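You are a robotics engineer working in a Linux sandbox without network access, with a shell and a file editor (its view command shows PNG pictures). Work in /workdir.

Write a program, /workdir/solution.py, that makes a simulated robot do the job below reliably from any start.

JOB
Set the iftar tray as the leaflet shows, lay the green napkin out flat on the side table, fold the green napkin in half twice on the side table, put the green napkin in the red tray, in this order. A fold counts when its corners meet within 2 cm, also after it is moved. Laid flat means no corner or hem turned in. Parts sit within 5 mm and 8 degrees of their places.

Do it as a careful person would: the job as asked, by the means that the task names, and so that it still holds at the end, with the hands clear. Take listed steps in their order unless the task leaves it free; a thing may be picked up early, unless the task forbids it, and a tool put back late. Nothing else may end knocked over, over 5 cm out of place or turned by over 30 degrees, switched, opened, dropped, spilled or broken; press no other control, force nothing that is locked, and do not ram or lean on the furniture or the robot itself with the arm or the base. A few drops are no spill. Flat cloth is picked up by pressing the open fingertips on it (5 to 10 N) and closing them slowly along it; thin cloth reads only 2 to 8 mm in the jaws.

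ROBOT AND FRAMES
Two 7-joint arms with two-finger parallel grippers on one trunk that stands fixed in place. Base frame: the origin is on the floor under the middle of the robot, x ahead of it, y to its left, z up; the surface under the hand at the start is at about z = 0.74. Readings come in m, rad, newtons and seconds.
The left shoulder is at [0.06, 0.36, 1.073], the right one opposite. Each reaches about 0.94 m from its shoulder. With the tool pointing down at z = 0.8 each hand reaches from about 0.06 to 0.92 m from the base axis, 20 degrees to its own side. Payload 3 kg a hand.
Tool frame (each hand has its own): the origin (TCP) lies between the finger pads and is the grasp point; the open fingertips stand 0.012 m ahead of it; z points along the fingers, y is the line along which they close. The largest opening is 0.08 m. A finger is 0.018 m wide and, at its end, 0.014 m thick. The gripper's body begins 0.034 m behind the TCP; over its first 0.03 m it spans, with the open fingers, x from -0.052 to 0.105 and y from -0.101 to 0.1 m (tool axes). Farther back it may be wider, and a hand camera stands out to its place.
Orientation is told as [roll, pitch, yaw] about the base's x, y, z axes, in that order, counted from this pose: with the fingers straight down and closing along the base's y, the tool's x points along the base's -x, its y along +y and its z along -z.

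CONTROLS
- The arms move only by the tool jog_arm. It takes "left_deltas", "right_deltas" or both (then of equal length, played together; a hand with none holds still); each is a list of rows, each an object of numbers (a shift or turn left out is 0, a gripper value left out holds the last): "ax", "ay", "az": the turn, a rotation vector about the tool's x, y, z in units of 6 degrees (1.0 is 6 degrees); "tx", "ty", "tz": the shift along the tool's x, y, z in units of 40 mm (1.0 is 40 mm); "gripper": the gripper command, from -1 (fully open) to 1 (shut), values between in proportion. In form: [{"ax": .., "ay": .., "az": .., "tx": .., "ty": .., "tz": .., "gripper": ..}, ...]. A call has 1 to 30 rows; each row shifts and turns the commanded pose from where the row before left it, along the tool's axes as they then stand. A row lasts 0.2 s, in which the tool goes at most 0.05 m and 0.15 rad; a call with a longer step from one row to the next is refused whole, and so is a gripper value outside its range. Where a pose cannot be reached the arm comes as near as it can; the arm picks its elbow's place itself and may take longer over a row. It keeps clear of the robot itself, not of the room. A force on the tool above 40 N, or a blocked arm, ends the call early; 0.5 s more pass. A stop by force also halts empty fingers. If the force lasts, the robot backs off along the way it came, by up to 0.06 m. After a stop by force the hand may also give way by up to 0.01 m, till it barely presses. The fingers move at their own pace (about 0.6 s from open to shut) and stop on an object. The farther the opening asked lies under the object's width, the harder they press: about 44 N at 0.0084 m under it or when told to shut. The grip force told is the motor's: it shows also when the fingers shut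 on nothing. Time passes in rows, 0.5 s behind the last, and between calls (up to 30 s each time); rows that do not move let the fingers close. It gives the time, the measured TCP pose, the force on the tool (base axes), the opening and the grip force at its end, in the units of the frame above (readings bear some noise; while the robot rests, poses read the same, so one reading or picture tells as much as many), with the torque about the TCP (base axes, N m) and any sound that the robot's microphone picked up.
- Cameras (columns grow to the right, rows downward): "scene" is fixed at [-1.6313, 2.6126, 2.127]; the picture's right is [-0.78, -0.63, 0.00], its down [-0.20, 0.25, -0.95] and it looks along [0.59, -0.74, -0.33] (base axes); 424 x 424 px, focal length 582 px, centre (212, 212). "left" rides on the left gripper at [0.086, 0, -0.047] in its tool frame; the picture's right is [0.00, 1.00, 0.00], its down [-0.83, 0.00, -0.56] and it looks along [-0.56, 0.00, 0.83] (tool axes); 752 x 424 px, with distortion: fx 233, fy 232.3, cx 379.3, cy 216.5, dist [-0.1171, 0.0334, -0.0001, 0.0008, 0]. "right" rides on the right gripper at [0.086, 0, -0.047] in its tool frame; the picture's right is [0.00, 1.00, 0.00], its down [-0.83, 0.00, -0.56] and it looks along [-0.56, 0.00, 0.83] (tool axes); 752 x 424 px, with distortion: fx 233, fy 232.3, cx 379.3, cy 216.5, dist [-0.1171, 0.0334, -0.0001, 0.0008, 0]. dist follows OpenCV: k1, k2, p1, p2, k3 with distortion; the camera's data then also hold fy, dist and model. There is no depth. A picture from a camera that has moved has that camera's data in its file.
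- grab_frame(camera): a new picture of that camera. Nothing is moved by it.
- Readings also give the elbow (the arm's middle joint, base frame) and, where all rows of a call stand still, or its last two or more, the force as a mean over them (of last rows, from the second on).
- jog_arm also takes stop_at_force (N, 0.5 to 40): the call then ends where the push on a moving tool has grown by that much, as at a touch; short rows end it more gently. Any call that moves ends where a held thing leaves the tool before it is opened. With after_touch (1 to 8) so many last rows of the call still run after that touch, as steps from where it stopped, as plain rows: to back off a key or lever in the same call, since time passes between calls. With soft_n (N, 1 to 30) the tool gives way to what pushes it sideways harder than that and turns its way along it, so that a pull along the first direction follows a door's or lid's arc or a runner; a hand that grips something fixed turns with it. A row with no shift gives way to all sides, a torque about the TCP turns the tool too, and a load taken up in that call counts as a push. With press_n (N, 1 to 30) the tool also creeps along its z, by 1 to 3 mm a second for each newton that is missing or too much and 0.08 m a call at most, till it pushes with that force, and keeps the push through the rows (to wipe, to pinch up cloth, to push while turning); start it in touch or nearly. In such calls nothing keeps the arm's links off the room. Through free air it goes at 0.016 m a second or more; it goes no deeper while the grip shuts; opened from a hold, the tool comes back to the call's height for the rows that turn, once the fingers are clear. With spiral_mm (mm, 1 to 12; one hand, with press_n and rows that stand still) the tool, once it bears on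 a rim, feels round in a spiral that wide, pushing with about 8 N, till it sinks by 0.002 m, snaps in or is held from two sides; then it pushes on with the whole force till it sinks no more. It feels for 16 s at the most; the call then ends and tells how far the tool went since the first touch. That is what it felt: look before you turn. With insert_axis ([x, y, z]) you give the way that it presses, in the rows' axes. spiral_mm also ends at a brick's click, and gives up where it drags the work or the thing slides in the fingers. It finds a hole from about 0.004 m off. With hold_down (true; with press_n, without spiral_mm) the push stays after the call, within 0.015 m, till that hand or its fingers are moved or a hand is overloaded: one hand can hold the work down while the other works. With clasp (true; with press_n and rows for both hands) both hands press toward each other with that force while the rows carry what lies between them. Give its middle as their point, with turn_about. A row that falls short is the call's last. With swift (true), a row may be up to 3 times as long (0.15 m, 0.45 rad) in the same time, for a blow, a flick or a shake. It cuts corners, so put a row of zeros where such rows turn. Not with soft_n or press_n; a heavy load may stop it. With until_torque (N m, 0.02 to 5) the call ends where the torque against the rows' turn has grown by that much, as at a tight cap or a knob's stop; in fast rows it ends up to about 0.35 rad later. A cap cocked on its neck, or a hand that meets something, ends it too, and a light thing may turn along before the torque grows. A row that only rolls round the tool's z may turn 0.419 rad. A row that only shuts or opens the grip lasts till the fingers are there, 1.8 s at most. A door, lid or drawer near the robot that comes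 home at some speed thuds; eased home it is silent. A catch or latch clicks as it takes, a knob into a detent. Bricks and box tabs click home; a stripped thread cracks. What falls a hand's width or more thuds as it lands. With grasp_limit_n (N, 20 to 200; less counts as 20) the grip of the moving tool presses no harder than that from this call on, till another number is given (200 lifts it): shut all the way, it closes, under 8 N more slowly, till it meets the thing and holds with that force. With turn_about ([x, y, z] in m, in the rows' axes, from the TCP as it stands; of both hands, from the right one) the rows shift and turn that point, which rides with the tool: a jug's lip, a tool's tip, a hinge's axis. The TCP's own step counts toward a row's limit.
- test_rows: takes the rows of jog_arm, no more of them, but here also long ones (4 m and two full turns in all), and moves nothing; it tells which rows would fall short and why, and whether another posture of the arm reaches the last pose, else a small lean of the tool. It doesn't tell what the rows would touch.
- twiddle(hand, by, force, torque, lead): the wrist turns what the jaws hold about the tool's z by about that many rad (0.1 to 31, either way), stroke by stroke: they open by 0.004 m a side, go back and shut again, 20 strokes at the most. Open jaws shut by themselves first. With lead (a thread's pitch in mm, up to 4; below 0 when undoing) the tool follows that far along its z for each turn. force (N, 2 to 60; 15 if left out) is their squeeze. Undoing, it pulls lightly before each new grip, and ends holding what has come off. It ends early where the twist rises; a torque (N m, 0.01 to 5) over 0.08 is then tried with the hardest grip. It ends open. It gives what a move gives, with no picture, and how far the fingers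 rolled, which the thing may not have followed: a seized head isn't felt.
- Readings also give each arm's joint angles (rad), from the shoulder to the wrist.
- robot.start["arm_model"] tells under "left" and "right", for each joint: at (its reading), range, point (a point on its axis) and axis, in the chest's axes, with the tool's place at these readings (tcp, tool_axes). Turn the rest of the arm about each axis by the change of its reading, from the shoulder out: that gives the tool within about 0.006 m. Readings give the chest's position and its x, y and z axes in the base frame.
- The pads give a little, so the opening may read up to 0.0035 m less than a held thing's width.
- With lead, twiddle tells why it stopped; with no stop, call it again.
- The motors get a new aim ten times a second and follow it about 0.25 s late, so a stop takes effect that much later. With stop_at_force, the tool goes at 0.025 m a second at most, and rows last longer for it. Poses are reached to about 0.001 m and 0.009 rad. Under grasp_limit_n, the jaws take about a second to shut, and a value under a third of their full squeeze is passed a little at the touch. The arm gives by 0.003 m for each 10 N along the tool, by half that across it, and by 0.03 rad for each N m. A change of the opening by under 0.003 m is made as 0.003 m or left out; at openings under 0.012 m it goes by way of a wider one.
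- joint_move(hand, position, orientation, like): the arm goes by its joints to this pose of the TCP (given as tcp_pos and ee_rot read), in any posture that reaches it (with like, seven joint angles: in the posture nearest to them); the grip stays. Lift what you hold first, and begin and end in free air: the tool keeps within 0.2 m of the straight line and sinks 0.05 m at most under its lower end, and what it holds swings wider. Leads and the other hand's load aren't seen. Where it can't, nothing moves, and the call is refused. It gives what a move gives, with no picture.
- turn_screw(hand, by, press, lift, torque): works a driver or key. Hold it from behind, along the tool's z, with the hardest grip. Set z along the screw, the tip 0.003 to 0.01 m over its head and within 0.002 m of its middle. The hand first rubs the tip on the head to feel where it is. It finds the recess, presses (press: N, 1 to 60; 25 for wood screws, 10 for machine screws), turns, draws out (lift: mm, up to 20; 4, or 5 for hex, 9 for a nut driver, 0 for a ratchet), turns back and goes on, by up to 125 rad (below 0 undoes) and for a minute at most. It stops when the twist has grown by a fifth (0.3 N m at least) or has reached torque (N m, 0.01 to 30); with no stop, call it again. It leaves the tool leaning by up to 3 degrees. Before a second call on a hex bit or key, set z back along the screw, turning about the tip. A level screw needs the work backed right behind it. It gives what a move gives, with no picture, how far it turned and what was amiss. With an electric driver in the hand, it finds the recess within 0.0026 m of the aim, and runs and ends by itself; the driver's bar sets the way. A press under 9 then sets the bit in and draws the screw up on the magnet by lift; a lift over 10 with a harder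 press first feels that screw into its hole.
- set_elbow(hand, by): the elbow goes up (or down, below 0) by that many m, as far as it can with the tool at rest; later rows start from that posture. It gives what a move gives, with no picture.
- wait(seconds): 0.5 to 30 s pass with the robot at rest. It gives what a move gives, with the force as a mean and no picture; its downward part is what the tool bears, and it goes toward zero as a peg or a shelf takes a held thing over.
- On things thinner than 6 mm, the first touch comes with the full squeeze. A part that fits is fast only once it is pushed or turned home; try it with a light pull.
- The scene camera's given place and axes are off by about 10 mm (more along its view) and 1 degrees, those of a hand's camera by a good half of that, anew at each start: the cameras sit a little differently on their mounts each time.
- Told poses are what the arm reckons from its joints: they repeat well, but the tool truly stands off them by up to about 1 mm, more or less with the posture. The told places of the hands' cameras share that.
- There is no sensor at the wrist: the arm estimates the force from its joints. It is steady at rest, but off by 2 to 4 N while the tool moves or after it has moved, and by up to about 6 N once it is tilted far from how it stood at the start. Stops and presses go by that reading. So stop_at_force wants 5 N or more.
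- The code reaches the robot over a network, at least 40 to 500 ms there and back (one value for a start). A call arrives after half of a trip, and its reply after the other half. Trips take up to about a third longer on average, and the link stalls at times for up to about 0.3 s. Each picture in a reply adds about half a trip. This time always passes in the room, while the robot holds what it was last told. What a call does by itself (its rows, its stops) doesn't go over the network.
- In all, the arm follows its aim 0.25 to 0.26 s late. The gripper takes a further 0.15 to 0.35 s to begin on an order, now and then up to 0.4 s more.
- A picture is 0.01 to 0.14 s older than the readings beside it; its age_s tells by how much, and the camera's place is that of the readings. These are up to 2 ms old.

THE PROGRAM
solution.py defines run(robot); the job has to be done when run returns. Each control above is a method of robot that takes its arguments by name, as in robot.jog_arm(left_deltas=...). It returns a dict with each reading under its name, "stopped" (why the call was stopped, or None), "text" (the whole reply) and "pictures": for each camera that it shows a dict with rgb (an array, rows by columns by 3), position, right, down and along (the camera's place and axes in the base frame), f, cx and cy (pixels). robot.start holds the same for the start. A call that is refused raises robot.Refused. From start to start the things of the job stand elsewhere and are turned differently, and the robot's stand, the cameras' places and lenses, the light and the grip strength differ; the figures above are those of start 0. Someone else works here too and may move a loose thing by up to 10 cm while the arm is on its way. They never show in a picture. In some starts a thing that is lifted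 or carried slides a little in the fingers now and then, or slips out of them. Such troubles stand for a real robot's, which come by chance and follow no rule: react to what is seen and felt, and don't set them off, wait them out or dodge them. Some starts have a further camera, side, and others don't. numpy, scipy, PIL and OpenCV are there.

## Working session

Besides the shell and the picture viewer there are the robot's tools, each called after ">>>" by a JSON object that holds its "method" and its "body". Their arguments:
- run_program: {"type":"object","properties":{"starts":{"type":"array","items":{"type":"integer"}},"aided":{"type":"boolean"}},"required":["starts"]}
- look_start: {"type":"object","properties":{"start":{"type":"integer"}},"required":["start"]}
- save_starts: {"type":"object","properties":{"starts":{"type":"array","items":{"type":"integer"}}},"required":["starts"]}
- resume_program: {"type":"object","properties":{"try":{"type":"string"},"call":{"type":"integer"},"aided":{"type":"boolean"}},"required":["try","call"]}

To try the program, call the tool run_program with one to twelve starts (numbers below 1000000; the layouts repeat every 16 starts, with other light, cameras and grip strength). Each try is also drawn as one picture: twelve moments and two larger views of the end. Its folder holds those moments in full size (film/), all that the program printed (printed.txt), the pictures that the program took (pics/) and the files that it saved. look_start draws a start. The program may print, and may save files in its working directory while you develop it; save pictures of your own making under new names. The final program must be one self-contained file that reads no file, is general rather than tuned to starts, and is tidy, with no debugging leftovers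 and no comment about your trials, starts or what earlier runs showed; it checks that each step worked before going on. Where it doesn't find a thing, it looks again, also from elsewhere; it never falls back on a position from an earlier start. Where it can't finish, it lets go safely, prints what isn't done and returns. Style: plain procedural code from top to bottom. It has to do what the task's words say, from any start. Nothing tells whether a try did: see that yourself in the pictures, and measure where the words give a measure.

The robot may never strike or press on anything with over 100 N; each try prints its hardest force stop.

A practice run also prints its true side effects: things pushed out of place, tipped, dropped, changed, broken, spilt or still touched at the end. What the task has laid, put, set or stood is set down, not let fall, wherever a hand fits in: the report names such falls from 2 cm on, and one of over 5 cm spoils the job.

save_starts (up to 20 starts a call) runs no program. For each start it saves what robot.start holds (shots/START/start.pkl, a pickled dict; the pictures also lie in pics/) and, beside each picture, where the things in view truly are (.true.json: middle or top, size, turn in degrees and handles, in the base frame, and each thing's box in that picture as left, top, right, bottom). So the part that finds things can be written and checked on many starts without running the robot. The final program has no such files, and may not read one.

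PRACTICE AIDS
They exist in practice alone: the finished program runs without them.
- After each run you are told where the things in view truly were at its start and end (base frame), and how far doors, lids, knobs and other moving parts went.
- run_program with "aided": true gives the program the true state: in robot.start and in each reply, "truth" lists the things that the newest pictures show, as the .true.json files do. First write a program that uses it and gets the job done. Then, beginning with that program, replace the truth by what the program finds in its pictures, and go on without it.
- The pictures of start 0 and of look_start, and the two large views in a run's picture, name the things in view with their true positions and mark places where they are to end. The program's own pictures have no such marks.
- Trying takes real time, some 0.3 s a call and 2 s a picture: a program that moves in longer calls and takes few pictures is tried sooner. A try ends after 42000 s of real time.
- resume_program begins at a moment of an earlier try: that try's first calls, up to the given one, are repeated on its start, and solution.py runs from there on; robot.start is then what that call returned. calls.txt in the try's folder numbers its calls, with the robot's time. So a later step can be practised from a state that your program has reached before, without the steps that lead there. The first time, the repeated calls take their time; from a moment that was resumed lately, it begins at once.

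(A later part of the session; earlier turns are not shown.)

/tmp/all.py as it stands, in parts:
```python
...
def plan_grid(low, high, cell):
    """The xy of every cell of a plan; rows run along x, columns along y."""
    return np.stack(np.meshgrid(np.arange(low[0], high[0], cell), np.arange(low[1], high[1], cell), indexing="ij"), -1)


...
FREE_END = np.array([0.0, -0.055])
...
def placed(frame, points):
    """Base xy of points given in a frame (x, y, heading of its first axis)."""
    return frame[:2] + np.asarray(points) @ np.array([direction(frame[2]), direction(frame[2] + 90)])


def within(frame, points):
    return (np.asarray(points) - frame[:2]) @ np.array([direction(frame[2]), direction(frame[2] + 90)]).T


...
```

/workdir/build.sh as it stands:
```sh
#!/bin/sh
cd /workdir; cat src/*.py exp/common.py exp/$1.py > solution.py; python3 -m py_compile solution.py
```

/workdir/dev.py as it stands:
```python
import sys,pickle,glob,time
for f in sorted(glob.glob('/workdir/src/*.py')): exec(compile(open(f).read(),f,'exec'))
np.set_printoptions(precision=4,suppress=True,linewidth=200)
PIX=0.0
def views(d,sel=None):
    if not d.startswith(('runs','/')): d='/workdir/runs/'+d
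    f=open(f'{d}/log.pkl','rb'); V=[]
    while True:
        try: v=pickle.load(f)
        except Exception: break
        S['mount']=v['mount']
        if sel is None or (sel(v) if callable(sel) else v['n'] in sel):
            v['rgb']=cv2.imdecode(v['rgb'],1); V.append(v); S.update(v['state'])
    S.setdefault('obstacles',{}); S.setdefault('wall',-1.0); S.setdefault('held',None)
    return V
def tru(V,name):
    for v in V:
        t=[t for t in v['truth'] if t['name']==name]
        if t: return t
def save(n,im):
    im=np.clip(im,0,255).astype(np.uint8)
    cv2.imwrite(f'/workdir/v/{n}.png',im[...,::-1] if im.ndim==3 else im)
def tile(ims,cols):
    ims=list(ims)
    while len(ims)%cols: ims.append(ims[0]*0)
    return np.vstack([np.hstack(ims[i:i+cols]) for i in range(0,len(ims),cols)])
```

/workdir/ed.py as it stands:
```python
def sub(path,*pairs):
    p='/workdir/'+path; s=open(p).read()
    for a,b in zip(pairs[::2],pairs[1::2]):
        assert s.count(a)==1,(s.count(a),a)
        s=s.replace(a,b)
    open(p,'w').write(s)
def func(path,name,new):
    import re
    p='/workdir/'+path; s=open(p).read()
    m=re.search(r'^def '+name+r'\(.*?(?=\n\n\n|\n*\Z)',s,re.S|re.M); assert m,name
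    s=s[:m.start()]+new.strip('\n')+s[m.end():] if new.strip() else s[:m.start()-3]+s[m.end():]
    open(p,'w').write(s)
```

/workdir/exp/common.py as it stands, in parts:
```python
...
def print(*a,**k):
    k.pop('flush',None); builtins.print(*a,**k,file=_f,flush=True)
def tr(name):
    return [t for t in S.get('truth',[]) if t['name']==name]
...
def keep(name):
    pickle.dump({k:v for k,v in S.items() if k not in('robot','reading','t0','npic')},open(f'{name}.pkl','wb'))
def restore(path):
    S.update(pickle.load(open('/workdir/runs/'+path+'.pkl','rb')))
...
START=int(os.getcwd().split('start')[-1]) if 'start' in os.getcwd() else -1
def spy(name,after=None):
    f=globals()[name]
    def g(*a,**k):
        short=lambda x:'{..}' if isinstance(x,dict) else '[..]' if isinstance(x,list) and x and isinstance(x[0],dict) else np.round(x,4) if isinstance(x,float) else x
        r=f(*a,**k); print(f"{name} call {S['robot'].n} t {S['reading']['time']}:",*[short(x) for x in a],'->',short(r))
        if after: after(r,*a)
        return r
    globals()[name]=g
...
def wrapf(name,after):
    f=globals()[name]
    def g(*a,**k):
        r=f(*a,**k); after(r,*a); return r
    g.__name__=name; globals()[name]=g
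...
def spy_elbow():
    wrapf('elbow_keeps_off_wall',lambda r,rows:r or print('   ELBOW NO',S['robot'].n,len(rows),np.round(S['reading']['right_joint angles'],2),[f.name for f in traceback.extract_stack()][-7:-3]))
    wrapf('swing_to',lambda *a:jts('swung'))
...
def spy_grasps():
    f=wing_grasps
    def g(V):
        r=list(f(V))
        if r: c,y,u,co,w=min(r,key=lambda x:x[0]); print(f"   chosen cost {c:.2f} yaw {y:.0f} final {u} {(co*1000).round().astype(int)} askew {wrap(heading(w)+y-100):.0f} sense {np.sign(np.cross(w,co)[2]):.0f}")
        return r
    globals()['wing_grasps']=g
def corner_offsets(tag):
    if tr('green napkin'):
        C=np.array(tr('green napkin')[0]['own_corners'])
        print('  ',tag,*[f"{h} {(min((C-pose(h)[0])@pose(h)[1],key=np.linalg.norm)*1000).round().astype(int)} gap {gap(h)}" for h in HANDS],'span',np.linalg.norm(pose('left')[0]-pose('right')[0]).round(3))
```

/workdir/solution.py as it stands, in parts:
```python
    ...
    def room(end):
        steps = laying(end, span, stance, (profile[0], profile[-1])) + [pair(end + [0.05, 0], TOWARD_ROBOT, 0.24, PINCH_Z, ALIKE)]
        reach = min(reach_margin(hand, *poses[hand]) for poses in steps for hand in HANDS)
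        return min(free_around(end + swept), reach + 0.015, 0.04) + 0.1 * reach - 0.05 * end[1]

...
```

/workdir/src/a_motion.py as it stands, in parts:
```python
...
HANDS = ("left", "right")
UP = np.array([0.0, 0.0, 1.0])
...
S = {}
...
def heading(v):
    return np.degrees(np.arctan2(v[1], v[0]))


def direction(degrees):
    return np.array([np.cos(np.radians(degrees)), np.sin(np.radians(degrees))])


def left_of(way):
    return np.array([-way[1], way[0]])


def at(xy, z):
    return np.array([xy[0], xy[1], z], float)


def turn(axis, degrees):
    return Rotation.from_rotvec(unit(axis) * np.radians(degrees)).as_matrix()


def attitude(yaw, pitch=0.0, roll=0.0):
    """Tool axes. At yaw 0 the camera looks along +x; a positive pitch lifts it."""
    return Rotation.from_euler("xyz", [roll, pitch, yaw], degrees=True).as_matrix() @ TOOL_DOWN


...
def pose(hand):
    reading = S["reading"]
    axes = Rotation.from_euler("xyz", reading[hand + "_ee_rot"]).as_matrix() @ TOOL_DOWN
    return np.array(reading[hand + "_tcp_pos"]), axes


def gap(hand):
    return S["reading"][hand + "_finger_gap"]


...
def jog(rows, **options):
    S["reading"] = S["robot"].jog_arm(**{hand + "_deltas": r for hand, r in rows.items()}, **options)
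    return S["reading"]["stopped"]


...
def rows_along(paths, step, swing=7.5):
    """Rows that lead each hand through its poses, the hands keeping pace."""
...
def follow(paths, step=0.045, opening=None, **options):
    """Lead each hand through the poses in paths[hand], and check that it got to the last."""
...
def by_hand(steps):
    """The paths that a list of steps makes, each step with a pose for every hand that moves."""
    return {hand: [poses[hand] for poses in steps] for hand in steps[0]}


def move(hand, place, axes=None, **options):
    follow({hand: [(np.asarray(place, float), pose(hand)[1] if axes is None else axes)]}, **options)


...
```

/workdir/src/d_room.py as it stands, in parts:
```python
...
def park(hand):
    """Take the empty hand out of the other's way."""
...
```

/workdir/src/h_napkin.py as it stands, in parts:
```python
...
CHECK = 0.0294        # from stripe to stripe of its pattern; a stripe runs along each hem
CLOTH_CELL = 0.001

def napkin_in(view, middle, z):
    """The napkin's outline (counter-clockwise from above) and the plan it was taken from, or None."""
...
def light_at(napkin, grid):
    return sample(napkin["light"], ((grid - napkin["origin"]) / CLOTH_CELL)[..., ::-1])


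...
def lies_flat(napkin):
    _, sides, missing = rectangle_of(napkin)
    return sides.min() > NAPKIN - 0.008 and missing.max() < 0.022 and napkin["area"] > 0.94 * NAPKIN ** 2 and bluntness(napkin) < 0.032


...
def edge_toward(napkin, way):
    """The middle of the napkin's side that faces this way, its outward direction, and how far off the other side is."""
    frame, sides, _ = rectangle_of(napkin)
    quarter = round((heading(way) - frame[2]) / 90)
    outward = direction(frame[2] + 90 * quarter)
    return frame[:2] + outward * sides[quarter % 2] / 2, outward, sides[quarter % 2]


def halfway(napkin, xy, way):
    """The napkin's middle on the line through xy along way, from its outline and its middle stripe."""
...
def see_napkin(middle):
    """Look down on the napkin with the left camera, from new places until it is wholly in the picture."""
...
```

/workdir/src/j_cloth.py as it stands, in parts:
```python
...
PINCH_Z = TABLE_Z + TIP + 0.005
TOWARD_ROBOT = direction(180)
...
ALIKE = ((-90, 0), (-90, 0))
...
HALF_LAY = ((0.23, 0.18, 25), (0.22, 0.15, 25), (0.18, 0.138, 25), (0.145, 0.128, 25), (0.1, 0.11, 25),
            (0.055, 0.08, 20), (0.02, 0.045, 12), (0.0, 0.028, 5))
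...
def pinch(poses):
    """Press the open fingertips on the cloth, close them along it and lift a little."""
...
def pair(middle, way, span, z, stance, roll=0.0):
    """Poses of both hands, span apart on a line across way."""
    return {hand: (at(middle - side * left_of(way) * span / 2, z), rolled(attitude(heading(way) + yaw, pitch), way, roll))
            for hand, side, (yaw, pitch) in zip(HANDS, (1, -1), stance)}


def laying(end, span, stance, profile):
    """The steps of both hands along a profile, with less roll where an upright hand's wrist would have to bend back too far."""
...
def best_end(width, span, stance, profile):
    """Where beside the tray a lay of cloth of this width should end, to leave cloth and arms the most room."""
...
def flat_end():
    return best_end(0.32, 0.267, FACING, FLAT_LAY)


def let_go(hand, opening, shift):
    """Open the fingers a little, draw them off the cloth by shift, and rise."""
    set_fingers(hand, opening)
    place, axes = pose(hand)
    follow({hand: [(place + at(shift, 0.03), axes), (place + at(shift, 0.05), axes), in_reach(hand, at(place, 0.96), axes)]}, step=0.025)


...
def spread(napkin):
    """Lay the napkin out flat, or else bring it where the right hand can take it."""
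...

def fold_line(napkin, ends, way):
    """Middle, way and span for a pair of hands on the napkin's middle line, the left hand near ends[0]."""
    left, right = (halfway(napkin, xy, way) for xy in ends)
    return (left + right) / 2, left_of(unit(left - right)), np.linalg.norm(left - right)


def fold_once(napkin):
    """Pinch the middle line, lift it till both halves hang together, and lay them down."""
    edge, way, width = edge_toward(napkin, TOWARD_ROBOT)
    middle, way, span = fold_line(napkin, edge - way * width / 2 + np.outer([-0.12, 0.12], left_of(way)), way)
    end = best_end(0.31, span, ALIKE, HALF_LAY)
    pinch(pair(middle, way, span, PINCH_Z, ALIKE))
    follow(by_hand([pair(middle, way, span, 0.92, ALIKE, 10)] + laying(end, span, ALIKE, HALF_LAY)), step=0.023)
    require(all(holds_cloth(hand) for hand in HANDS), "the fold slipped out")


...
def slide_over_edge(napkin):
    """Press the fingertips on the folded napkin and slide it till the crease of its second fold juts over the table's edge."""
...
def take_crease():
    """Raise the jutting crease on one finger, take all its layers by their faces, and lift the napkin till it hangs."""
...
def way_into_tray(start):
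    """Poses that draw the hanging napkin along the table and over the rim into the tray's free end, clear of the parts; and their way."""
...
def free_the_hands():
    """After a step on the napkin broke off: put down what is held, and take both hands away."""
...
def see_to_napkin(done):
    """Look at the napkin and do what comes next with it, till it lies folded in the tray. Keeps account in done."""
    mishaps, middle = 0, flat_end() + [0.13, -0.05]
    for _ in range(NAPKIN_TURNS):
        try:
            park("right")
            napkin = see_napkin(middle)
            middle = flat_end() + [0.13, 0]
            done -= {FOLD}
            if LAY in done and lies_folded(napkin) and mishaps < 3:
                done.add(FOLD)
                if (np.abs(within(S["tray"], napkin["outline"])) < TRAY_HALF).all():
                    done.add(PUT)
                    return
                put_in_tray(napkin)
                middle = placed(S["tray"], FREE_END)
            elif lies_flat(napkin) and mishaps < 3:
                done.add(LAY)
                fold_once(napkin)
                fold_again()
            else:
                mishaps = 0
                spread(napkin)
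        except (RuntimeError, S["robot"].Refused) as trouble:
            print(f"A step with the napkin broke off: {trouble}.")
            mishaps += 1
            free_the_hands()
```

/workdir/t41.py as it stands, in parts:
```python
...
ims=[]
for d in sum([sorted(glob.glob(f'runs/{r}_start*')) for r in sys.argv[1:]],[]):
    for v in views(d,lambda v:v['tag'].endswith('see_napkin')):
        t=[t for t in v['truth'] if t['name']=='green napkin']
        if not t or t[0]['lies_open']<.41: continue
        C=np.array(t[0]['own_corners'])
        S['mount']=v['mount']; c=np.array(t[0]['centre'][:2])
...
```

```bash
cd /workdir; cat > t43.py <<'E'
exec(open('dev.py').read())
from scipy.signal import find_peaks
for d in sum([sorted(glob.glob(f'runs/{r}_start*')) for r in sys.argv[1:]],[]):
    for v in views(d,lambda v:v['tag'].endswith('see_napkin')):
        t=[t for t in v['truth'] if t['name']=='green napkin']
        if not t or t[0]['lies_open']<.93: continue
        S['mount']=v['mount']; C=np.array(t[0]['own_corners']); n=napkin_in(v,C.mean(0)[:2],.742)
        if not lies_flat(n): continue
        edge,way,width=edge_toward(n,TOWARD_ROBOT)
        for s in(-.12,.12):
            xy=edge-way*width/2+s*left_of(way)
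            local=within(np.r_[xy,heading(way)],n['outline']); e=local[np.abs(local[:,1])<.004,0]
            g=plan_grid([-.17,-.012],[.17,.012],.001); L=ndimage.gaussian_filter1d(light_at(n,placed(np.r_[xy,heading(way)],g)).mean(1),1.2)
            P=g[find_peaks(L,prominence=.12)[0],0,0]; P=P[(P>e.min()+.015)&(P<e.max()-.015)]
            cl=within(np.r_[xy,heading(way)],C[:,:2]); cs=cl[np.sign(cl[:,1]+s)==np.sign(s),0]
            mid=(halfway(n,xy,way)-xy)@way
            print(d[-2:],v['n'],np.diff(np.r_[e.min(),P,e.max()]*1000).round().astype(int),'len %.0f outl mid %.1f true mid %.1f used %.1f'%(1000*np.ptp(e),500*(e.min()+e.max()),1000*cs.mean(),1000*mid),'stripe',(P[4]*1000).round(1) if len(P)==9 else None)
E
python3 t43.py 086 092 093
```

```text
56 69 [37 30 29 30 29 30 29 29 30 27] len 300 outl mid 1.1 true mid 4.8 used 4.3 stripe 6.0
56 69 [36 30 29 30 29 30 29 30 29 26] len 298 outl mid -1.9 true mid 2.3 used 1.1 stripe 3.0
58 114 [37 30 30 29 30 29 29 28 29 27] len 298 outl mid 1.0 true mid 2.2 used 4.9 stripe 8.0
58 114 [36 30 28 30 29 29 30 29 28 27] len 296 outl mid -1.0 true mid 1.7 used 2.0 stripe 4.0
60 100 [26 31 29 30 30 29 29 29 28 35] len 296 outl mid -0.0 true mid -1.1 used -1.4 stripe -2.0
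60 100 [28 29 30 30 30 30 29 30 30 36] len 302 outl mid 0.1 true mid 1.0 used -2.5 stripe -4.0
68 72 [37 30 29 30 29 30 29 29 29 28] len 300 outl mid 0.8 true mid 1.8 used 4.1 stripe 6.0
68 72 [36 30 30 29 30 29 30 30 29 26] len 298 outl mid -1.4 true mid 2.7 used 1.7 stripe 4.0
49 86 [27 30 29 29 29 29 29 29 28 27] len 286 outl mid 3.3 true mid 5.5 used 3.7 stripe 4.0
49 86 [26 29 29 29 30 29 30 30 28 34] len 294 outl mid -0.5 true mid -2.1 used -3.2 stripe -5.0
49 113 [26 28 30 29 29 30 28 29 29 27] len 285 outl mid 9.4 true mid 9.3 used 9.4 stripe 9.0
49 113 [37 28 31 29 30 30 29 30 29 27] len 300 outl mid -1.1 true mid -0.4 used 2.0 stripe 4.0
53 98 [37 30 29 30 28 29 28 29 28 23] len 291 outl mid 3.4 true mid 9.8 used 8.7 stripe 12.0
53 98 [36 30 30 29 30 29 29 30 29 28] len 300 outl mid -4.2 true mid -3.1 used -1.4 stripe 1.0
55 103 [27 30 29 29 30 29 29 28 28 35] len 294 outl mid 2.1 true mid -1.8 used 0.7 stripe 0.0
55 103 [25 31 29 29 30 30 29 30 30 36] len 299 outl mid -0.6 true mid -2.1 used -3.8 stripe -6.0
55 130 [37 30 29 29 30 30 29 28 29 29] len 300 outl mid 1.3 true mid -1.2 used 4.2 stripe 6.0
55 130 [36 30 30 29 29 30 29 30 30 26] len 299 outl mid -0.5 true mid 1.7 used 2.3 stripe 4.0
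55 157 [28 30 29 29 29 29 26 29 29 35] len 293 outl mid 1.0 true mid -3.2 used 0.2 stripe -1.0
55 157 [27 27 30 29 30 29 28 30 29 36] len 295 outl mid -0.0 true mid -1.7 used -3.3 stripe -5.0
56 74 [26 30 30 29 30 29 29 29 29 37] len 298 outl mid 1.7 true mid 1.5 used -0.6 stripe -2.0
56 74 [27 29 30 30 29 30 30 30 29 37] len 301 outl mid -1.4 true mid -3.1 used -4.5 stripe -7.0
59 157 [34 30 31 29 29 29 29 27 28 26] len 292 outl mid 0.1 true mid -1.4 used 4.2 stripe 7.0
59 157 [37 30 29 30 29 30 29 25 28 27] len 294 outl mid -0.6 true mid 5.0 used 4.0 stripe 7.0
62 94 [28 30 29 30 29 29 29 29 28 35] len 296 outl mid -0.5 true mid -3.2 used -1.9 stripe -3.0
62 94 [27 30 29 30 30 29 30 29 30 36] len 300 outl mid -0.5 true mid -1.7 used -3.5 stripe -5.0
63 67 [37 30 30 29 29 29 29 27 27 27] len 294 outl mid 1.4 true mid 4.5 used 5.9 stripe 9.0
63 67 [38 29 30 29 30 30 29 30 29 26] len 301 outl mid -0.9 true mid 3.9 used 2.4 stripe 5.0
68 96 [38 30 29 30 30 29 29 29 29 26] len 299 outl mid 1.0 true mid 4.5 used 4.9 stripe 8.0
68 96 [36 30 30 29 30 30 29 29 30 25] len 298 outl mid -1.5 true mid 2.5 used 1.9 stripe 4.0
```

```bash
cd /workdir; python3 - <<'E'
from ed import *
func('src/h_napkin.py','halfway','''def halfway(napkin, ends, way):
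    """The napkin's middle on the lines along way through both ends, from its outline and its middle stripe."""
    strip = plan_grid([-1.5 * CHECK, -0.008], [1.5 * CHECK, 0.008], CLOTH_CELL)
    middles, stripes = [], []
    for xy in ends:
        local = within(np.r_[xy, heading(way)], napkin["outline"])
        hems = local[np.abs(local[:, 1]) < 0.004, 0]
        middles.append(xy + (hems.min() + hems.max()) / 2 * way)
        light = light_at(napkin, placed(np.r_[middles[-1], heading(way)], strip)).mean(1)
        stripes.append(np.angle((light - light.mean()) @ np.exp(2j * np.pi * strip[:, 0, 0] / CHECK)) * CHECK / (2 * np.pi))
    return middles + np.outer(stripes - np.sign(sum(stripes)) * STRIPE_OFF, way)
''')
sub('src/h_napkin.py','CLOTH_CELL = 0.001','STRIPE_OFF = 0.0045   # the middle stripe runs this far to one side of the middle\nCLOTH_CELL = 0.001')
sub('src/j_cloth.py','''def fold_line(napkin, ends, way):
    """Middle, way and span for a pair of hands on the napkin's middle line, the left hand near ends[0]."""
    left, right = (halfway(napkin, xy, way) for xy in ends)
''','''def fold_line(napkin):
    """Middle, way and span for a pair of hands on the napkin's middle line."""
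    edge, way, width = edge_toward(napkin, TOWARD_ROBOT)
    left, right = halfway(napkin, edge - way * width / 2 + np.outer([-0.12, 0.12], left_of(way)), way)
''','''    edge, way, width = edge_toward(napkin, TOWARD_ROBOT)
    middle, way, span = fold_line(napkin, edge - way * width / 2 + np.outer([-0.12, 0.12], left_of(way)), way)
''','''    middle, way, span = fold_line(napkin)
''')
E
cat > exp/e28.py <<'E'
G={}
def cs(): return np.array(tr('green napkin')[0]['own_corners'])
def mm(v): return (np.array(v)*1000).round().astype(int).tolist()
def one(tag):
    C=cs()[G['o']]; print('  F',tag,'L',mm(C[0]-C[1]),'R',mm(C[2]-C[3]),'wid',mm([np.linalg.norm(C[0]-C[2]),np.linalg.norm(C[1]-C[3])]),'mid',mm(C.mean(0)-(pose('left')[0]+pose('right')[0])/2),gap('left'),gap('right'))
def two(tag,R=np.eye(3)):
    C=cs()[G['o']]; print('  F',tag,mm((C-C[3])[:3]@R),'max',int(1000*np.linalg.norm(C[:,None]-C,axis=2).max()))
def still(t=.6): S['reading']=S['robot'].wait(seconds=t)
def fold_test(n):
    C=cs(); o=np.argsort(-C[:,1]); G['o']=np.r_[o[:2][np.argsort(-C[o[:2],0])],o[2:][np.argsort(-C[o[2:],0])]]
    middle,way,span=fold_line(n); end=best_end(0.31,span,ALIKE,HALF_LAY)
    D=C[G['o']]; print('  F shear',mm(((D[0]+D[2]-D[1]-D[3])/2)[:2]@-left_of(way)),'way',round(heading(way)),'move',mm(end+[.23,0]-middle))
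    pinch(pair(middle,way,span,PINCH_Z,ALIKE))
    follow(by_hand([pair(middle,way,span,0.92,ALIKE,10)]),step=.023); one('lift')
    follow(by_hand(laying(end,span,ALIKE,HALF_LAY[:1])),step=.023); one('start')
    follow(by_hand(laying(end,span,ALIKE,HALF_LAY)),step=.023); one('A')
    for v in ('BC' if START%2 else 'CB'):
        up=pair(end+[.1,0],TOWARD_ROBOT,span,.92,ALIKE,10)
        follow(by_hand([up]),step=.023); s=span+(.005 if v=='B' else 0)
        follow(by_hand(laying(end,s,ALIKE,HALF_LAY[:1])),step=.023); one('  hung')
        if v=='C':
            P={h:pose(h) for h in HANDS}
            jog(rows_along({h:[(P[h][0]+[0,0,z],P[h][1]) for z in(.04,0,.04,0,.04,0)] for h in HANDS},.045)); still(); one('  shaken')
        follow(by_hand(laying(end,s,ALIKE,HALF_LAY)),step=.023); one(v)
    middle,radius=(pose("left")[0]+pose("right")[0])/2,np.linalg.norm(pose("left")[0]-pose("right")[0])/2
    let_go("right",0.02,0.004*TOWARD_ROBOT); park("right"); one('let')
    path=[]
    for angle in range(10,181,10):
        rise=np.interp(angle,[0,30,80,140,180],[0,0.053,0.08,0.045,0])
        path.append((middle+at(np.sqrt(radius**2-rise**2)*direction(90-angle),rise),attitude(90-angle)))
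    follow({"left":path},step=0.02); two('swung')
    p,a=pose('left'); move('left',p-[0,.006,0],step=.01); two('over')
    let_go("left",0.02,0.004*TOWARD_ROBOT); two('fold2')
    n=see_napkin(middle[:2]+[.07,-.07])
    slide_over_edge(n); take_crease(); still(); two('hang')
    path,way=way_into_tray(pose("left")[0][:2]); R=turn(UP,heading(way)+90)
    follow({"left":path[:5]},step=0.02); two('brush',R)
    follow({"left":path[5:]},step=0.02); two('in',R)
    let_go("left",0.02,0.012*way); two('tray',R)
    see_napkin(placed(S['tray'],FREE_END))
def main(robot):
    spy('see_napkin',seen); spy_grasps(); spy_elbow()
    wrapf('shut_on_cloth',lambda r,h:corner_offsets('shut '+h))
    restore(f'086_start{START}/room'); S['obstacles'].pop('parts',None); S['tried']=[]; S['margin']=.004
    move("left", [0.45, pose("left")[0][1] + 0.2, 1.07])
    middle=flat_end()+[0.13,-0.05]
    for k in range(5):
        try:
            park('right'); n=see_napkin(middle); middle=flat_end()+[0.13,0]
            if lies_flat(n): print('FLAT',robot.n); keep('flat'); fold_test(n); break
            if k<4: spread(n)
        except (RuntimeError,robot.Refused) as e: print('broke',e); free_the_hands()
E
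./build.sh e28; python3 - <<'E'
exec(open('/workdir/dev.py').read())
for d in ('093_start55','093_start59'):
    for v in views(d,lambda v:v['tag'].endswith('see_napkin')):
        t=[t for t in v['truth'] if t['name']=='green napkin']
        if t[0]['lies_open']>.94:
            S['mount']=v['mount']; C=np.array(t[0]['own_corners']); n=napkin_in(v,C.mean(0)[:2],.742); print(fold_line(n),C.mean(0))
E
ls runs | grep 086
```

```text
(array([0.5364, 0.2835]), array([-0.9995, -0.0305]), np.float64(0.24006496443173392)) [0.5397 0.2812 0.7417]
(array([0.5397, 0.2838]), array([-0.997 , -0.0768]), np.float64(0.24000767634928302)) [0.54  0.284 0.741]
(array([0.5202, 0.275 ]), array([-0.9998, -0.021 ]), np.float64(0.24005309335069935)) [0.5243 0.274  0.742 ]
(array([0.4707, 0.2367]), array([-0.9983, -0.0578]), np.float64(0.24000009549854123)) [0.4715 0.2355 0.7455]
086_start48
086_start50
086_start51
086_start53
086_start54
086_start56
086_start57
086_start58
086_start59
086_start60
086_start62
086_start68
```

```bash
cd /workdir; python3 - <<'E'
from ed import *
sub('exp/e28.py',"restore(f'086_start{START}/room')","last_room()")
open('exp/common.py','a').write('''def last_room():
    import glob; restore(sorted(glob.glob(f'/workdir/runs/*_start{START}/room.pkl'))[-1][len('/workdir/runs/'):-4])
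''')
E
./build.sh e28; python3 -m pyflakes solution.py 2>&1 | head; python3 -c "import ast;ast.parse(open('/workdir/solution.py').read())"
```

```text
python3.13: No module named pyflakes
```

>>> {"method": "run_program", "body": {"starts": [55,53,62,59,49,54,57,56,63,68,58,60], "aided": true}}

```text
start 55: the program ran to its end; ended at 340 s after 190 calls; force stops 0; side effects: none; picture: runs/094_start55/film.png
truly, at the start (base frame, m): red tray middle [0.411, -0.118, 0.748], turned 91.0 degrees; steel coaster middle [0.45, -0.431, 0.758], turned -92.0 degrees; tea glass middle [0.535, -0.434, 0.794], turned -92.0 degrees; glass cover middle [0.589, -0.326, 0.763], turned -159.0 degrees; date bowl middle [0.426, -0.34, 0.762], turned 2.0 degrees; date middle [0.342, -0.369, 0.759], turned -143.0 degrees; date middle [0.386, -0.431, 0.759], turned 66.0 degrees; date middle [0.286, -0.462, 0.759], turned 92.0 degrees; green napkin middle [0.437, 0.111, 0.756], its own corners [[0.398, 0.093, 0.741], [0.369, 0.162, 0.743], [0.489, 0.256, 0.741], [0.49, 0.006, 0.747]], 36% lying open; side table top [0.625, -0.165, 0.74], turned -90.0 degrees; red tray top [0.466, -0.117, 0.744], turned 91.0 degrees; iftar tray leaflet middle [0.802, -0.202, 0.873], turned -109.0 degrees; wooden board middle [0.426, -0.388, 0.745], turned -92.0 degrees
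truly, at the end (base frame, m): red tray middle [0.411, -0.118, 0.748], turned 91.0 degrees; steel coaster middle [0.45, -0.431, 0.758], turned -92.0 degrees; tea glass middle [0.535, -0.434, 0.794], turned -92.0 degrees; glass cover middle [0.589, -0.326, 0.763], turned -159.0 degrees; date bowl middle [0.426, -0.34, 0.762], turned 2.0 degrees; date middle [0.342, -0.369, 0.759], turned -143.0 degrees; date middle [0.386, -0.431, 0.759], turned 66.0 degrees; date middle [0.286, -0.462, 0.759], turned 92.0 degrees; green napkin middle [0.472, -0.12, 0.747], its own corners [[0.547, -0.062, 0.745], [0.532, -0.054, 0.745], [0.534, -0.022, 0.745], [0.537, -0.033, 0.749]], 29% lying open; side table top [0.625, -0.165, 0.74], turned -90.0 degrees; red tray top [0.466, -0.117, 0.744], turned 91.0 degrees; wooden board middle [0.426, -0.388, 0.745], turned -92.0 degrees; iftar tray leaflet middle [0.802, -0.202, 0.873], turned -109.0 degrees

start 53: the program ran to its end; ended at 314 s after 194 calls; force stops 0; side effects: none; picture: runs/094_start53/film.png
truly, at the start (base frame, m): red tray middle [0.45, -0.042, 0.748], turned -88.0 degrees; steel coaster middle [0.444, -0.369, 0.758], turned -22.0 degrees; tea glass middle [0.675, -0.387, 0.784], turned 54.0 degrees; glass cover middle [0.561, -0.3, 0.766], turned -125.0 degrees; date bowl middle [0.389, -0.271, 0.762], turned -88.0 degrees; date middle [0.371, -0.348, 0.759], turned -80.0 degrees; date middle [0.274, -0.237, 0.759], turned 17.0 degrees; date middle [0.29, -0.389, 0.759], turned -37.0 degrees; green napkin middle [0.5, 0.237, 0.756], its own corners [[0.465, 0.217, 0.741], [0.434, 0.24, 0.756], [0.456, 0.281, 0.754], [0.594, 0.204, 0.741]], 28% lying open; side table top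 [0.625, -0.065, 0.74], turned -90.0 degrees; red tray top [0.395, -0.045, 0.744], turned -88.0 degrees; iftar tray leaflet middle [0.779, -0.093, 0.873], turned -102.0 degrees; wooden board middle [0.425, -0.305, 0.745], turned -88.0 degrees
truly, at the end (base frame, m): red tray middle [0.45, -0.042, 0.748], turned -88.0 degrees; steel coaster middle [0.444, -0.369, 0.758], turned -22.0 degrees; tea glass middle [0.675, -0.387, 0.784], turned 54.0 degrees; glass cover middle [0.561, -0.3, 0.766], turned -125.0 degrees; date bowl middle [0.389, -0.271, 0.762], turned -88.0 degrees; date middle [0.371, -0.348, 0.759], turned -80.0 degrees; date middle [0.274, -0.237, 0.759], turned 17.0 degrees; date middle [0.29, -0.389, 0.759], turned -37.0 degrees; green napkin middle [0.393, -0.045, 0.747], its own corners [[0.455, 0.034, 0.745], [0.463, 0.028, 0.745], [0.46, 0.037, 0.747], [0.458, 0.035, 0.745]], 26% lying open; side table top [0.625, -0.065, 0.74], turned -90.0 degrees; red tray top [0.395, -0.045, 0.744], turned -88.0 degrees; wooden board middle [0.425, -0.305, 0.745], turned -88.0 degrees; iftar tray leaflet middle [0.779, -0.093, 0.873], turned -102.0 degrees

start 62: the program ran to its end; ended at 284 s after 190 calls; force stops 0; side effects: none; picture: runs/094_start62/film.png
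truly, at the start (base frame, m): red tray middle [0.447, -0.119, 0.748], turned 80.0 degrees; steel coaster middle [0.418, -0.474, 0.758], turned 15.0 degrees; tea glass middle [0.58, -0.568, 0.767], turned -167.0 degrees; glass cover middle [0.542, -0.32, 0.766], turned -70.0 degrees; date bowl middle [0.443, -0.34, 0.762], turned -87.0 degrees; date middle [0.339, -0.339, 0.759], turned -17.0 degrees; date middle [0.344, -0.387, 0.759], turned 45.0 degrees; date middle [0.283, -0.368, 0.759], turned -149.0 degrees; green napkin middle [0.475, 0.08, 0.754], its own corners [[0.442, 0.048, 0.741], [0.401, 0.113, 0.741], [0.484, 0.233, 0.741], [0.555, -0.013, 0.741]], 37% lying open; side table top [0.625, -0.165, 0.74], turned -90.0 degrees; red tray top [0.501, -0.129, 0.744], turned 80.0 degrees; iftar tray leaflet middle [0.763, -0.214, 0.873], turned -88.0 degrees; wooden board middle [0.429, -0.397, 0.745], turned -93.0 degrees
truly, at the end (base frame, m): red tray middle [0.447, -0.119, 0.748], turned 80.0 degrees; steel coaster middle [0.418, -0.474, 0.758], turned 15.0 degrees; tea glass middle [0.58, -0.568, 0.767], turned -167.0 degrees; glass cover middle [0.542, -0.32, 0.766], turned -70.0 degrees; date bowl middle [0.443, -0.34, 0.762], turned -87.0 degrees; date middle [0.339, -0.339, 0.759], turned -17.0 degrees; date middle [0.344, -0.387, 0.759], turned 45.0 degrees; date middle [0.283, -0.368, 0.759], turned -149.0 degrees; green napkin middle [0.509, -0.124, 0.748], its own corners [[0.596, -0.07, 0.745], [0.579, -0.058, 0.745], [0.592, -0.057, 0.745], [0.589, -0.064, 0.747]], 27% lying open; side table top [0.625, -0.165, 0.74], turned -90.0 degrees; red tray top [0.501, -0.129, 0.744], turned 80.0 degrees; wooden board middle [0.429, -0.397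, 0.745], turned -93.0 degrees; iftar tray leaflet middle [0.763, -0.214, 0.873], turned -88.0 degrees

start 59: the program ran to its end; ended at 822 s after 586 calls; force stops 0; side effects: none; picture: runs/094_start59/film.png
truly, at the start (base frame, m): red tray middle [0.449, -0.175, 0.748], turned -76.0 degrees; steel coaster middle [0.458, -0.521, 0.758], turned 47.0 degrees; tea glass middle [0.664, -0.572, 0.767], turned -109.0 degrees; glass cover middle [0.54, -0.416, 0.766], turned -90.0 degrees; date bowl middle [0.395, -0.424, 0.762], turned -90.0 degrees; date middle [0.318, -0.574, 0.749], turned 21.0 degrees; date middle [0.468, -0.438, 0.759], turned -91.0 degrees; date middle [0.37, -0.563, 0.749], turned -49.0 degrees; green napkin middle [0.503, 0.018, 0.756], its own corners [[0.466, -0.006, 0.741], [0.437, 0.068, 0.748], [0.461, 0.075, 0.761], [0.6, -0.071, 0.746]], 33% lying open; side table top [0.625, -0.215, 0.74], turned -90.0 degrees; red tray top [0.395, -0.189, 0.744], turned -76.0 degrees; wooden board middle [0.43, -0.46, 0.745], turned -90.0 degrees; iftar tray leaflet middle [0.788, -0.217, 0.873], turned -87.0 degrees
truly, at the end (base frame, m): red tray middle [0.449, -0.175, 0.748], turned -76.0 degrees; steel coaster middle [0.458, -0.521, 0.758], turned 47.0 degrees; tea glass middle [0.664, -0.572, 0.767], turned -109.0 degrees; glass cover middle [0.54, -0.416, 0.766], turned -90.0 degrees; date bowl middle [0.395, -0.424, 0.762], turned -90.0 degrees; date middle [0.318, -0.574, 0.749], turned 21.0 degrees; date middle [0.468, -0.438, 0.759], turned -91.0 degrees; date middle [0.37, -0.563, 0.749], turned -49.0 degrees; green napkin middle [0.394, -0.194, 0.747], its own corners [[0.438, -0.107, 0.745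], [0.435, -0.104, 0.748], [0.438, -0.096, 0.75], [0.447, -0.112, 0.753]], 27% lying open; side table top [0.625, -0.215, 0.74], turned -90.0 degrees; red tray top [0.395, -0.189, 0.744], turned -76.0 degrees; wooden board middle [0.43, -0.46, 0.745], turned -90.0 degrees; iftar tray leaflet middle [0.788, -0.217, 0.873], turned -87.0 degrees

start 49: the program ran to its end; ended at 283 s after 195 calls; force stops 0; side effects: none; picture: runs/094_start49/film.png
truly, at the start (base frame, m): red tray middle [0.529, -0.245, 0.748], turned -99.0 degrees; steel coaster middle [0.523, -0.606, 0.755], turned 19.0 degrees; tea glass middle [0.67, -0.584, 0.794], turned -171.0 degrees; glass cover middle [0.64, -0.466, 0.766], turned -90.0 degrees; date bowl middle [0.539, -0.449, 0.762], turned 81.0 degrees; date middle [0.387, -0.608, 0.753], turned 82.0 degrees; date middle [0.45, -0.442, 0.759], turned 133.0 degrees; date middle [0.412, -0.56, 0.759], turned 8.0 degrees; green napkin middle [0.53, -0.015, 0.754], its own corners [[0.491, -0.026, 0.741], [0.456, 0.033, 0.757], [0.534, 0.103, 0.77], [0.599, -0.123, 0.741]], 36% lying open; side table top [0.725, -0.265, 0.74], turned -90.0 degrees; red tray top [0.475, -0.237, 0.744], turned -99.0 degrees; wooden board middle [0.53, -0.51, 0.745], turned -90.0 degrees; iftar tray leaflet middle [0.834, -0.257, 0.873], turned -86.0 degrees
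truly, at the end (base frame, m): red tray middle [0.529, -0.245, 0.748], turned -99.0 degrees; steel coaster middle [0.523, -0.606, 0.755], turned 19.0 degrees; tea glass middle [0.67, -0.584, 0.794], turned -171.0 degrees; glass cover middle [0.64, -0.466, 0.766], turned -90.0 degrees; date bowl middle [0.539, -0.449, 0.762], turned 81.0 degrees; date middle [0.387, -0.608, 0.753], turned 82.0 degrees; date middle [0.45, -0.442, 0.759], turned 133.0 degrees; date middle [0.412, -0.56, 0.759], turned 8.0 degrees; green napkin middle [0.472, -0.236, 0.747], its own corners [[0.545, -0.172, 0.746], [0.552, -0.179, 0.745], [0.555, -0.17, 0.747], [0.555, -0.169, 0.746]], 27% lying open; side table top [0.725, -0.265, 0.74], turned -90.0 degrees; red tray top [0.475, -0.237, 0.744], turned -99.0 degrees; wooden board middle [0.53, -0.51, 0.745], turned -90.0 degrees; iftar tray leaflet middle [0.834, -0.257, 0.873], turned -86.0 degrees

start 54: the program ran to its end; ended at 971 s after 549 calls; force stops 0; side effects: none; picture: runs/094_start54/film.png
truly, at the start (base frame, m): red tray middle [0.49, -0.126, 0.748], turned 171.0 degrees; steel coaster middle [0.455, -0.452, 0.758], turned -90.0 degrees; tea glass middle [0.549, -0.493, 0.794], turned 101.0 degrees; glass cover middle [0.557, -0.357, 0.766], turned -63.0 degrees; date bowl middle [0.284, -0.314, 0.76], turned 87.0 degrees; date middle [0.379, -0.453, 0.759], turned -9.0 degrees; date middle [0.36, -0.513, 0.749], turned -130.0 degrees; green napkin middle [0.407, 0.13, 0.757], its own corners [[0.372, 0.108, 0.741], [0.372, 0.176, 0.786], [0.378, 0.209, 0.741], [0.488, 0.058, 0.741]], 29% lying open; side table top [0.625, -0.165, 0.74], turned -90.0 degrees; red tray top [0.498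, -0.071, 0.744], turned 171.0 degrees; iftar tray leaflet middle [0.794, -0.206, 0.873], turned -84.0 degrees; wooden board middle [0.43, -0.41, 0.745], turned -90.0 degrees
truly, at the end (base frame, m): red tray middle [0.49, -0.126, 0.748], turned 171.0 degrees; steel coaster middle [0.455, -0.452, 0.758], turned -90.0 degrees; tea glass middle [0.549, -0.493, 0.794], turned 101.0 degrees; glass cover middle [0.557, -0.357, 0.766], turned -63.0 degrees; date bowl middle [0.284, -0.314, 0.76], turned 87.0 degrees; date middle [0.379, -0.453, 0.759], turned -9.0 degrees; date middle [0.36, -0.513, 0.749], turned -130.0 degrees; date middle [0.284, -0.423, 0.759], turned 14.0 degrees; green napkin middle [0.552, 0.234, 0.742], its own corners [[0.416, 0.406, 0.741], [0.704, 0.353, 0.741], [0.686, 0.066, 0.741], [0.386, 0.109, 0.741]], 96% lying open; side table top [0.625, -0.165, 0.74], turned -90.0 degrees; red tray top [0.498, -0.071, 0.744], turned 171.0 degrees; wooden board middle [0.43, -0.41, 0.745], turned -90.0 degrees

start 57: the program ran to its end; ended at 277 s after 191 calls; force stops 0; side effects: none; picture: runs/094_start57/film.png
truly, at the start (base frame, m): red tray middle [0.464, 0.047, 0.748], turned -85.0 degrees; steel coaster middle [0.437, -0.306, 0.755], turned 102.0 degrees; tea glass middle [0.65, -0.343, 0.767], turned 63.0 degrees; glass cover middle [0.593, -0.177, 0.763], turned 58.0 degrees; date bowl middle [0.325, -0.202, 0.762], turned 91.0 degrees; date middle [0.484, -0.164, 0.759], turned -14.0 degrees; date middle [0.285, -0.126, 0.759], turned 85.0 degrees; date middle [0.296, -0.326, 0.749], turned -22.0 degrees; green napkin middle [0.424, 0.277, 0.756], its own corners [[0.399, 0.246, 0.741], [0.338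, 0.263, 0.75], [0.368, 0.312, 0.744], [0.532, 0.223, 0.741]], 30% lying open; side table top [0.625, 0.035, 0.74], turned -90.0 degrees; red tray top [0.409, 0.043, 0.744], turned -85.0 degrees; wooden board middle [0.43, -0.21, 0.745], turned -90.0 degrees; iftar tray leaflet middle [0.795, -0.025, 0.873], turned -88.0 degrees
truly, at the end (base frame, m): red tray middle [0.464, 0.047, 0.748], turned -85.0 degrees; steel coaster middle [0.437, -0.306, 0.755], turned 102.0 degrees; tea glass middle [0.65, -0.343, 0.767], turned 63.0 degrees; glass cover middle [0.593, -0.177, 0.763], turned 58.0 degrees; date bowl middle [0.325, -0.202, 0.762], turned 91.0 degrees; date middle [0.484, -0.164, 0.759], turned -14.0 degrees; date middle [0.285, -0.126, 0.759], turned 85.0 degrees; date middle [0.296, -0.326, 0.749], turned -22.0 degrees; green napkin middle [0.409, 0.046, 0.747], its own corners [[0.458, 0.13, 0.745], [0.48, 0.115, 0.745], [0.476, 0.126, 0.745], [0.473, 0.13, 0.745]], 27% lying open; side table top [0.625, 0.035, 0.74], turned -90.0 degrees; red tray top [0.409, 0.043, 0.744], turned -85.0 degrees; wooden board middle [0.43, -0.21, 0.745], turned -90.0 degrees; iftar tray leaflet middle [0.795, -0.025, 0.873], turned -88.0 degrees

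start 56: the program ran to its end; ended at 364 s after 195 calls; force stops 0; side effects: none; picture: runs/094_start56/film.png
truly, at the start (base frame, m): red tray middle [0.537, -0.228, 0.748], turned 118.0 degrees; steel coaster middle [0.549, -0.602, 0.756], turned 141.0 degrees; tea glass middle [0.761, -0.572, 0.767], turned -96.0 degrees; glass cover middle [0.635, -0.462, 0.766], turned -88.0 degrees; date bowl middle [0.533, -0.478, 0.762], turned 122.0 degrees; date middle [0.435, -0.446, 0.759], turned 55.0 degrees; date middle [0.349, -0.554, 0.749], turned 52.0 degrees; date middle [0.444, -0.562, 0.759], turned 6.0 degrees; green napkin middle [0.525, -0.003, 0.755], its own corners [[0.494, -0.027, 0.741], [0.475, 0.029, 0.78], [0.474, 0.06, 0.745], [0.62, -0.059, 0.759]], 29% lying open; side table top [0.725, -0.265, 0.74], turned -90.0 degrees; red tray top [0.586, -0.202, 0.744], turned 118.0 degrees; wooden board middle [0.526, -0.51, 0.745], turned -88.0 degrees; iftar tray leaflet middle [0.901, -0.309, 0.873], turned -94.0 degrees
truly, at the end (base frame, m): red tray middle [0.537, -0.228, 0.748], turned 118.0 degrees; steel coaster middle [0.549, -0.602, 0.756], turned 141.0 degrees; tea glass middle [0.761, -0.572, 0.767], turned -96.0 degrees; glass cover middle [0.635, -0.462, 0.766], turned -88.0 degrees; date bowl middle [0.533, -0.478, 0.762], turned 122.0 degrees; date middle [0.435, -0.446, 0.759], turned 55.0 degrees; date middle [0.349, -0.554, 0.749], turned 52.0 degrees; date middle [0.444, -0.562, 0.759], turned 6.0 degrees; green napkin middle [0.598, -0.212, 0.747], its own corners [[0.627, -0.118, 0.746], [0.636, -0.121, 0.745], [0.628, -0.112, 0.747], [0.627, -0.113, 0.746]], 26% lying open; side table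 top [0.725, -0.265, 0.74], turned -90.0 degrees; red tray top [0.586, -0.202, 0.744], turned 118.0 degrees; wooden board middle [0.526, -0.51, 0.745], turned -88.0 degrees; iftar tray leaflet middle [0.901, -0.309, 0.873], turned -94.0 degrees

start 63: the program ran to its end; ended at 696 s after 470 calls; force stops 0; side effects: none; picture: runs/094_start63/film.png
truly, at the start (base frame, m): red tray middle [0.434, -0.162, 0.748], turned -91.0 degrees; steel coaster middle [0.456, -0.497, 0.758], turned -114.0 degrees; tea glass middle [0.561, -0.529, 0.784], turned -168.0 degrees; glass cover middle [0.565, -0.384, 0.766], turned 6.0 degrees; date bowl middle [0.405, -0.377, 0.762], turned -92.0 degrees; date middle [0.392, -0.511, 0.749], turned 21.0 degrees; date middle [0.482, -0.37, 0.759], turned 81.0 degrees; green napkin middle [0.504, 0.138, 0.754], its own corners [[0.462, 0.109, 0.74], [0.419, 0.164, 0.749], [0.537, 0.28, 0.741], [0.601, 0.047, 0.743]], 39% lying open; side table top [0.625, -0.165, 0.74], turned -90.0 degrees; red tray top [0.379, -0.161, 0.744], turned -91.0 degrees; iftar tray leaflet middle [0.732, -0.181, 0.873], turned -87.0 degrees; wooden board middle [0.439, -0.415, 0.745], turned -92.0 degrees
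truly, at the end (base frame, m): red tray middle [0.434, -0.162, 0.748], turned -91.0 degrees; steel coaster middle [0.456, -0.497, 0.758], turned -114.0 degrees; tea glass middle [0.561, -0.529, 0.784], turned -168.0 degrees; glass cover middle [0.565, -0.384, 0.766], turned 6.0 degrees; date bowl middle [0.405, -0.377, 0.762], turned -92.0 degrees; date middle [0.296, -0.325, 0.759], turned -41.0 degrees; date middle [0.392, -0.511, 0.749], turned 21.0 degrees; date middle [0.482, -0.37, 0.759], turned 81.0 degrees; green napkin middle [0.377, -0.159, 0.748], its own corners [[0.455, -0.094, 0.745], [0.441, -0.088, 0.745], [0.447, -0.077, 0.748], [0.439, -0.086, 0.756]], 27% lying open; side table top [0.625, -0.165, 0.74], turned -90.0 degrees; red tray top [0.379, -0.161, 0.744], turned -91.0 degrees; wooden board middle [0.439, -0.415, 0.745], turned -92.0 degrees; iftar tray leaflet middle [0.732, -0.181, 0.873], turned -87.0 degrees

start 68: the program ran to its end; ended at 274 s after 195 calls; force stops 0; side effects: none; picture: runs/094_start68/film.png
truly, at the start (base frame, m): red tray middle [0.424, -0.219, 0.748], turned -97.0 degrees; steel coaster middle [0.376, -0.582, 0.758], turned 56.0 degrees; tea glass middle [0.663, -0.561, 0.767], turned -85.0 degrees; glass cover middle [0.543, -0.46, 0.766], turned -90.0 degrees; date bowl middle [0.398, -0.469, 0.762], turned -90.0 degrees; date middle [0.294, -0.461, 0.759], turned -115.0 degrees; date middle [0.449, -0.606, 0.749], turned 149.0 degrees; date middle [0.479, -0.473, 0.759], turned 92.0 degrees; green napkin middle [0.398, 0.035, 0.757], its own corners [[0.36, 0.022, 0.741], [0.319, 0.079, 0.743], [0.37, 0.103, 0.759], [0.468, -0.062, 0.741]], 31% lying open; side table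 top [0.625, -0.265, 0.74], turned -90.0 degrees; red tray top [0.369, -0.213, 0.744], turned -97.0 degrees; wooden board middle [0.433, -0.504, 0.745], turned -90.0 degrees; iftar tray leaflet middle [0.768, -0.273, 0.873], turned -100.0 degrees
truly, at the end (base frame, m): red tray middle [0.424, -0.219, 0.748], turned -97.0 degrees; steel coaster middle [0.376, -0.582, 0.758], turned 56.0 degrees; tea glass middle [0.663, -0.561, 0.767], turned -85.0 degrees; glass cover middle [0.543, -0.46, 0.766], turned -90.0 degrees; date bowl middle [0.398, -0.469, 0.762], turned -90.0 degrees; date middle [0.294, -0.461, 0.759], turned -115.0 degrees; date middle [0.449, -0.606, 0.749], turned 149.0 degrees; date middle [0.479, -0.473, 0.759], turned 92.0 degrees; green napkin middle [0.367, -0.199, 0.747], its own corners [[0.44, -0.131, 0.746], [0.448, -0.139, 0.745], [0.442, -0.128, 0.747], [0.441, -0.127, 0.747]], 26% lying open; side table top [0.625, -0.265, 0.74], turned -90.0 degrees; red tray top [0.369, -0.213, 0.744], turned -97.0 degrees; wooden board middle [0.433, -0.504, 0.745], turned -90.0 degrees; iftar tray leaflet middle [0.768, -0.273, 0.873], turned -100.0 degrees

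start 58: the program ran to its end; ended at 463 s after 295 calls; force stops 0; side effects: none; picture: runs/094_start58/film.png
truly, at the start (base frame, m): red tray middle [0.423, -0.036, 0.748], turned -91.0 degrees; steel coaster middle [0.408, -0.377, 0.758], turned -175.0 degrees; tea glass middle [0.661, -0.382, 0.766], turned -92.0 degrees; glass cover middle [0.599, -0.25, 0.762], turned 20.0 degrees; date bowl middle [0.398, -0.269, 0.762], turned -92.0 degrees; green napkin middle [0.501, 0.245, 0.754], its own corners [[0.468, 0.23, 0.741], [0.425, 0.294, 0.745], [0.479, 0.314, 0.747], [0.551, 0.131, 0.741]], 32% lying open; side table top [0.625, -0.065, 0.74], turned -90.0 degrees; red tray top [0.368, -0.035, 0.744], turned -91.0 degrees; iftar tray leaflet middle [0.806, -0.076, 0.873], turned -82.0 degrees; wooden board middle [0.432, -0.306, 0.745], turned -92.0 degrees
truly, at the end (base frame, m): red tray middle [0.423, -0.036, 0.748], turned -91.0 degrees; steel coaster middle [0.408, -0.377, 0.758], turned -175.0 degrees; tea glass middle [0.661, -0.382, 0.766], turned -92.0 degrees; glass cover middle [0.599, -0.25, 0.762], turned 20.0 degrees; date bowl middle [0.398, -0.269, 0.762], turned -92.0 degrees; date middle [0.275, -0.247, 0.754], turned -30.0 degrees; date middle [0.325, -0.249, 0.759], turned -90.0 degrees; date middle [0.338, -0.371, 0.759], turned 86.0 degrees; green napkin middle [0.462, 0.294, 0.742], its own corners [[0.531, 0.142, 0.741], [0.536, 0.14, 0.741], [0.536, 0.446, 0.742], [0.532, 0.447, 0.741]], 51% lying open; side table top [0.625, -0.065, 0.74], turned -90.0 degrees; red tray top [0.368, -0.035, 0.744], turned -91.0 degrees; wooden board middle [0.432, -0.306, 0.745], turned -92.0 degrees

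start 60: the program ran to its end; ended at 307 s after 196 calls; force stops 0; side effects: none; picture: runs/094_start60/film.png
truly, at the start (base frame, m): red tray middle [0.42, -0.087, 0.748], turned -101.0 degrees; steel coaster middle [0.424, -0.436, 0.758], turned 74.0 degrees; tea glass middle [0.56, -0.418, 0.794], turned -53.0 degrees; glass cover middle [0.555, -0.305, 0.766], turned 87.0 degrees; date bowl middle [0.405, -0.322, 0.762], turned -94.0 degrees; date middle [0.483, -0.323, 0.759], turned -158.0 degrees; date middle [0.296, -0.291, 0.759], turned 99.0 degrees; date middle [0.364, -0.406, 0.759], turned -115.0 degrees; green napkin middle [0.439, 0.159, 0.754], its own corners [[0.402, 0.135, 0.741], [0.35, 0.181, 0.753], [0.462, 0.316, 0.741], [0.506, 0.059, 0.741]], 38% lying open; side table top [0.625, -0.115, 0.74], turned -90.0 degrees; red tray top [0.366, -0.076, 0.744], turned -101.0 degrees; iftar tray leaflet middle [0.79, -0.139, 0.873], turned -80.0 degrees; wooden board middle [0.438, -0.361, 0.745], turned -94.0 degrees
truly, at the end (base frame, m): red tray middle [0.42, -0.087, 0.748], turned -101.0 degrees; steel coaster middle [0.424, -0.436, 0.758], turned 74.0 degrees; tea glass middle [0.56, -0.418, 0.794], turned -53.0 degrees; glass cover middle [0.555, -0.305, 0.766], turned 87.0 degrees; date bowl middle [0.405, -0.322, 0.762], turned -94.0 degrees; date middle [0.483, -0.323, 0.759], turned -158.0 degrees; date middle [0.296, -0.291, 0.759], turned 99.0 degrees; date middle [0.364, -0.406, 0.759], turned -115.0 degrees; green napkin middle [0.37, -0.077, 0.747], its own corners [[0.441, -0.005, 0.745], [0.454, -0.02, 0.745], [0.452, -0.014, 0.747], [0.447, -0.01, 0.747]], 27% lying open; side table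 top [0.625, -0.115, 0.74], turned -90.0 degrees; red tray top [0.366, -0.076, 0.744], turned -101.0 degrees; wooden board middle [0.438, -0.361, 0.745], turned -94.0 degrees
```

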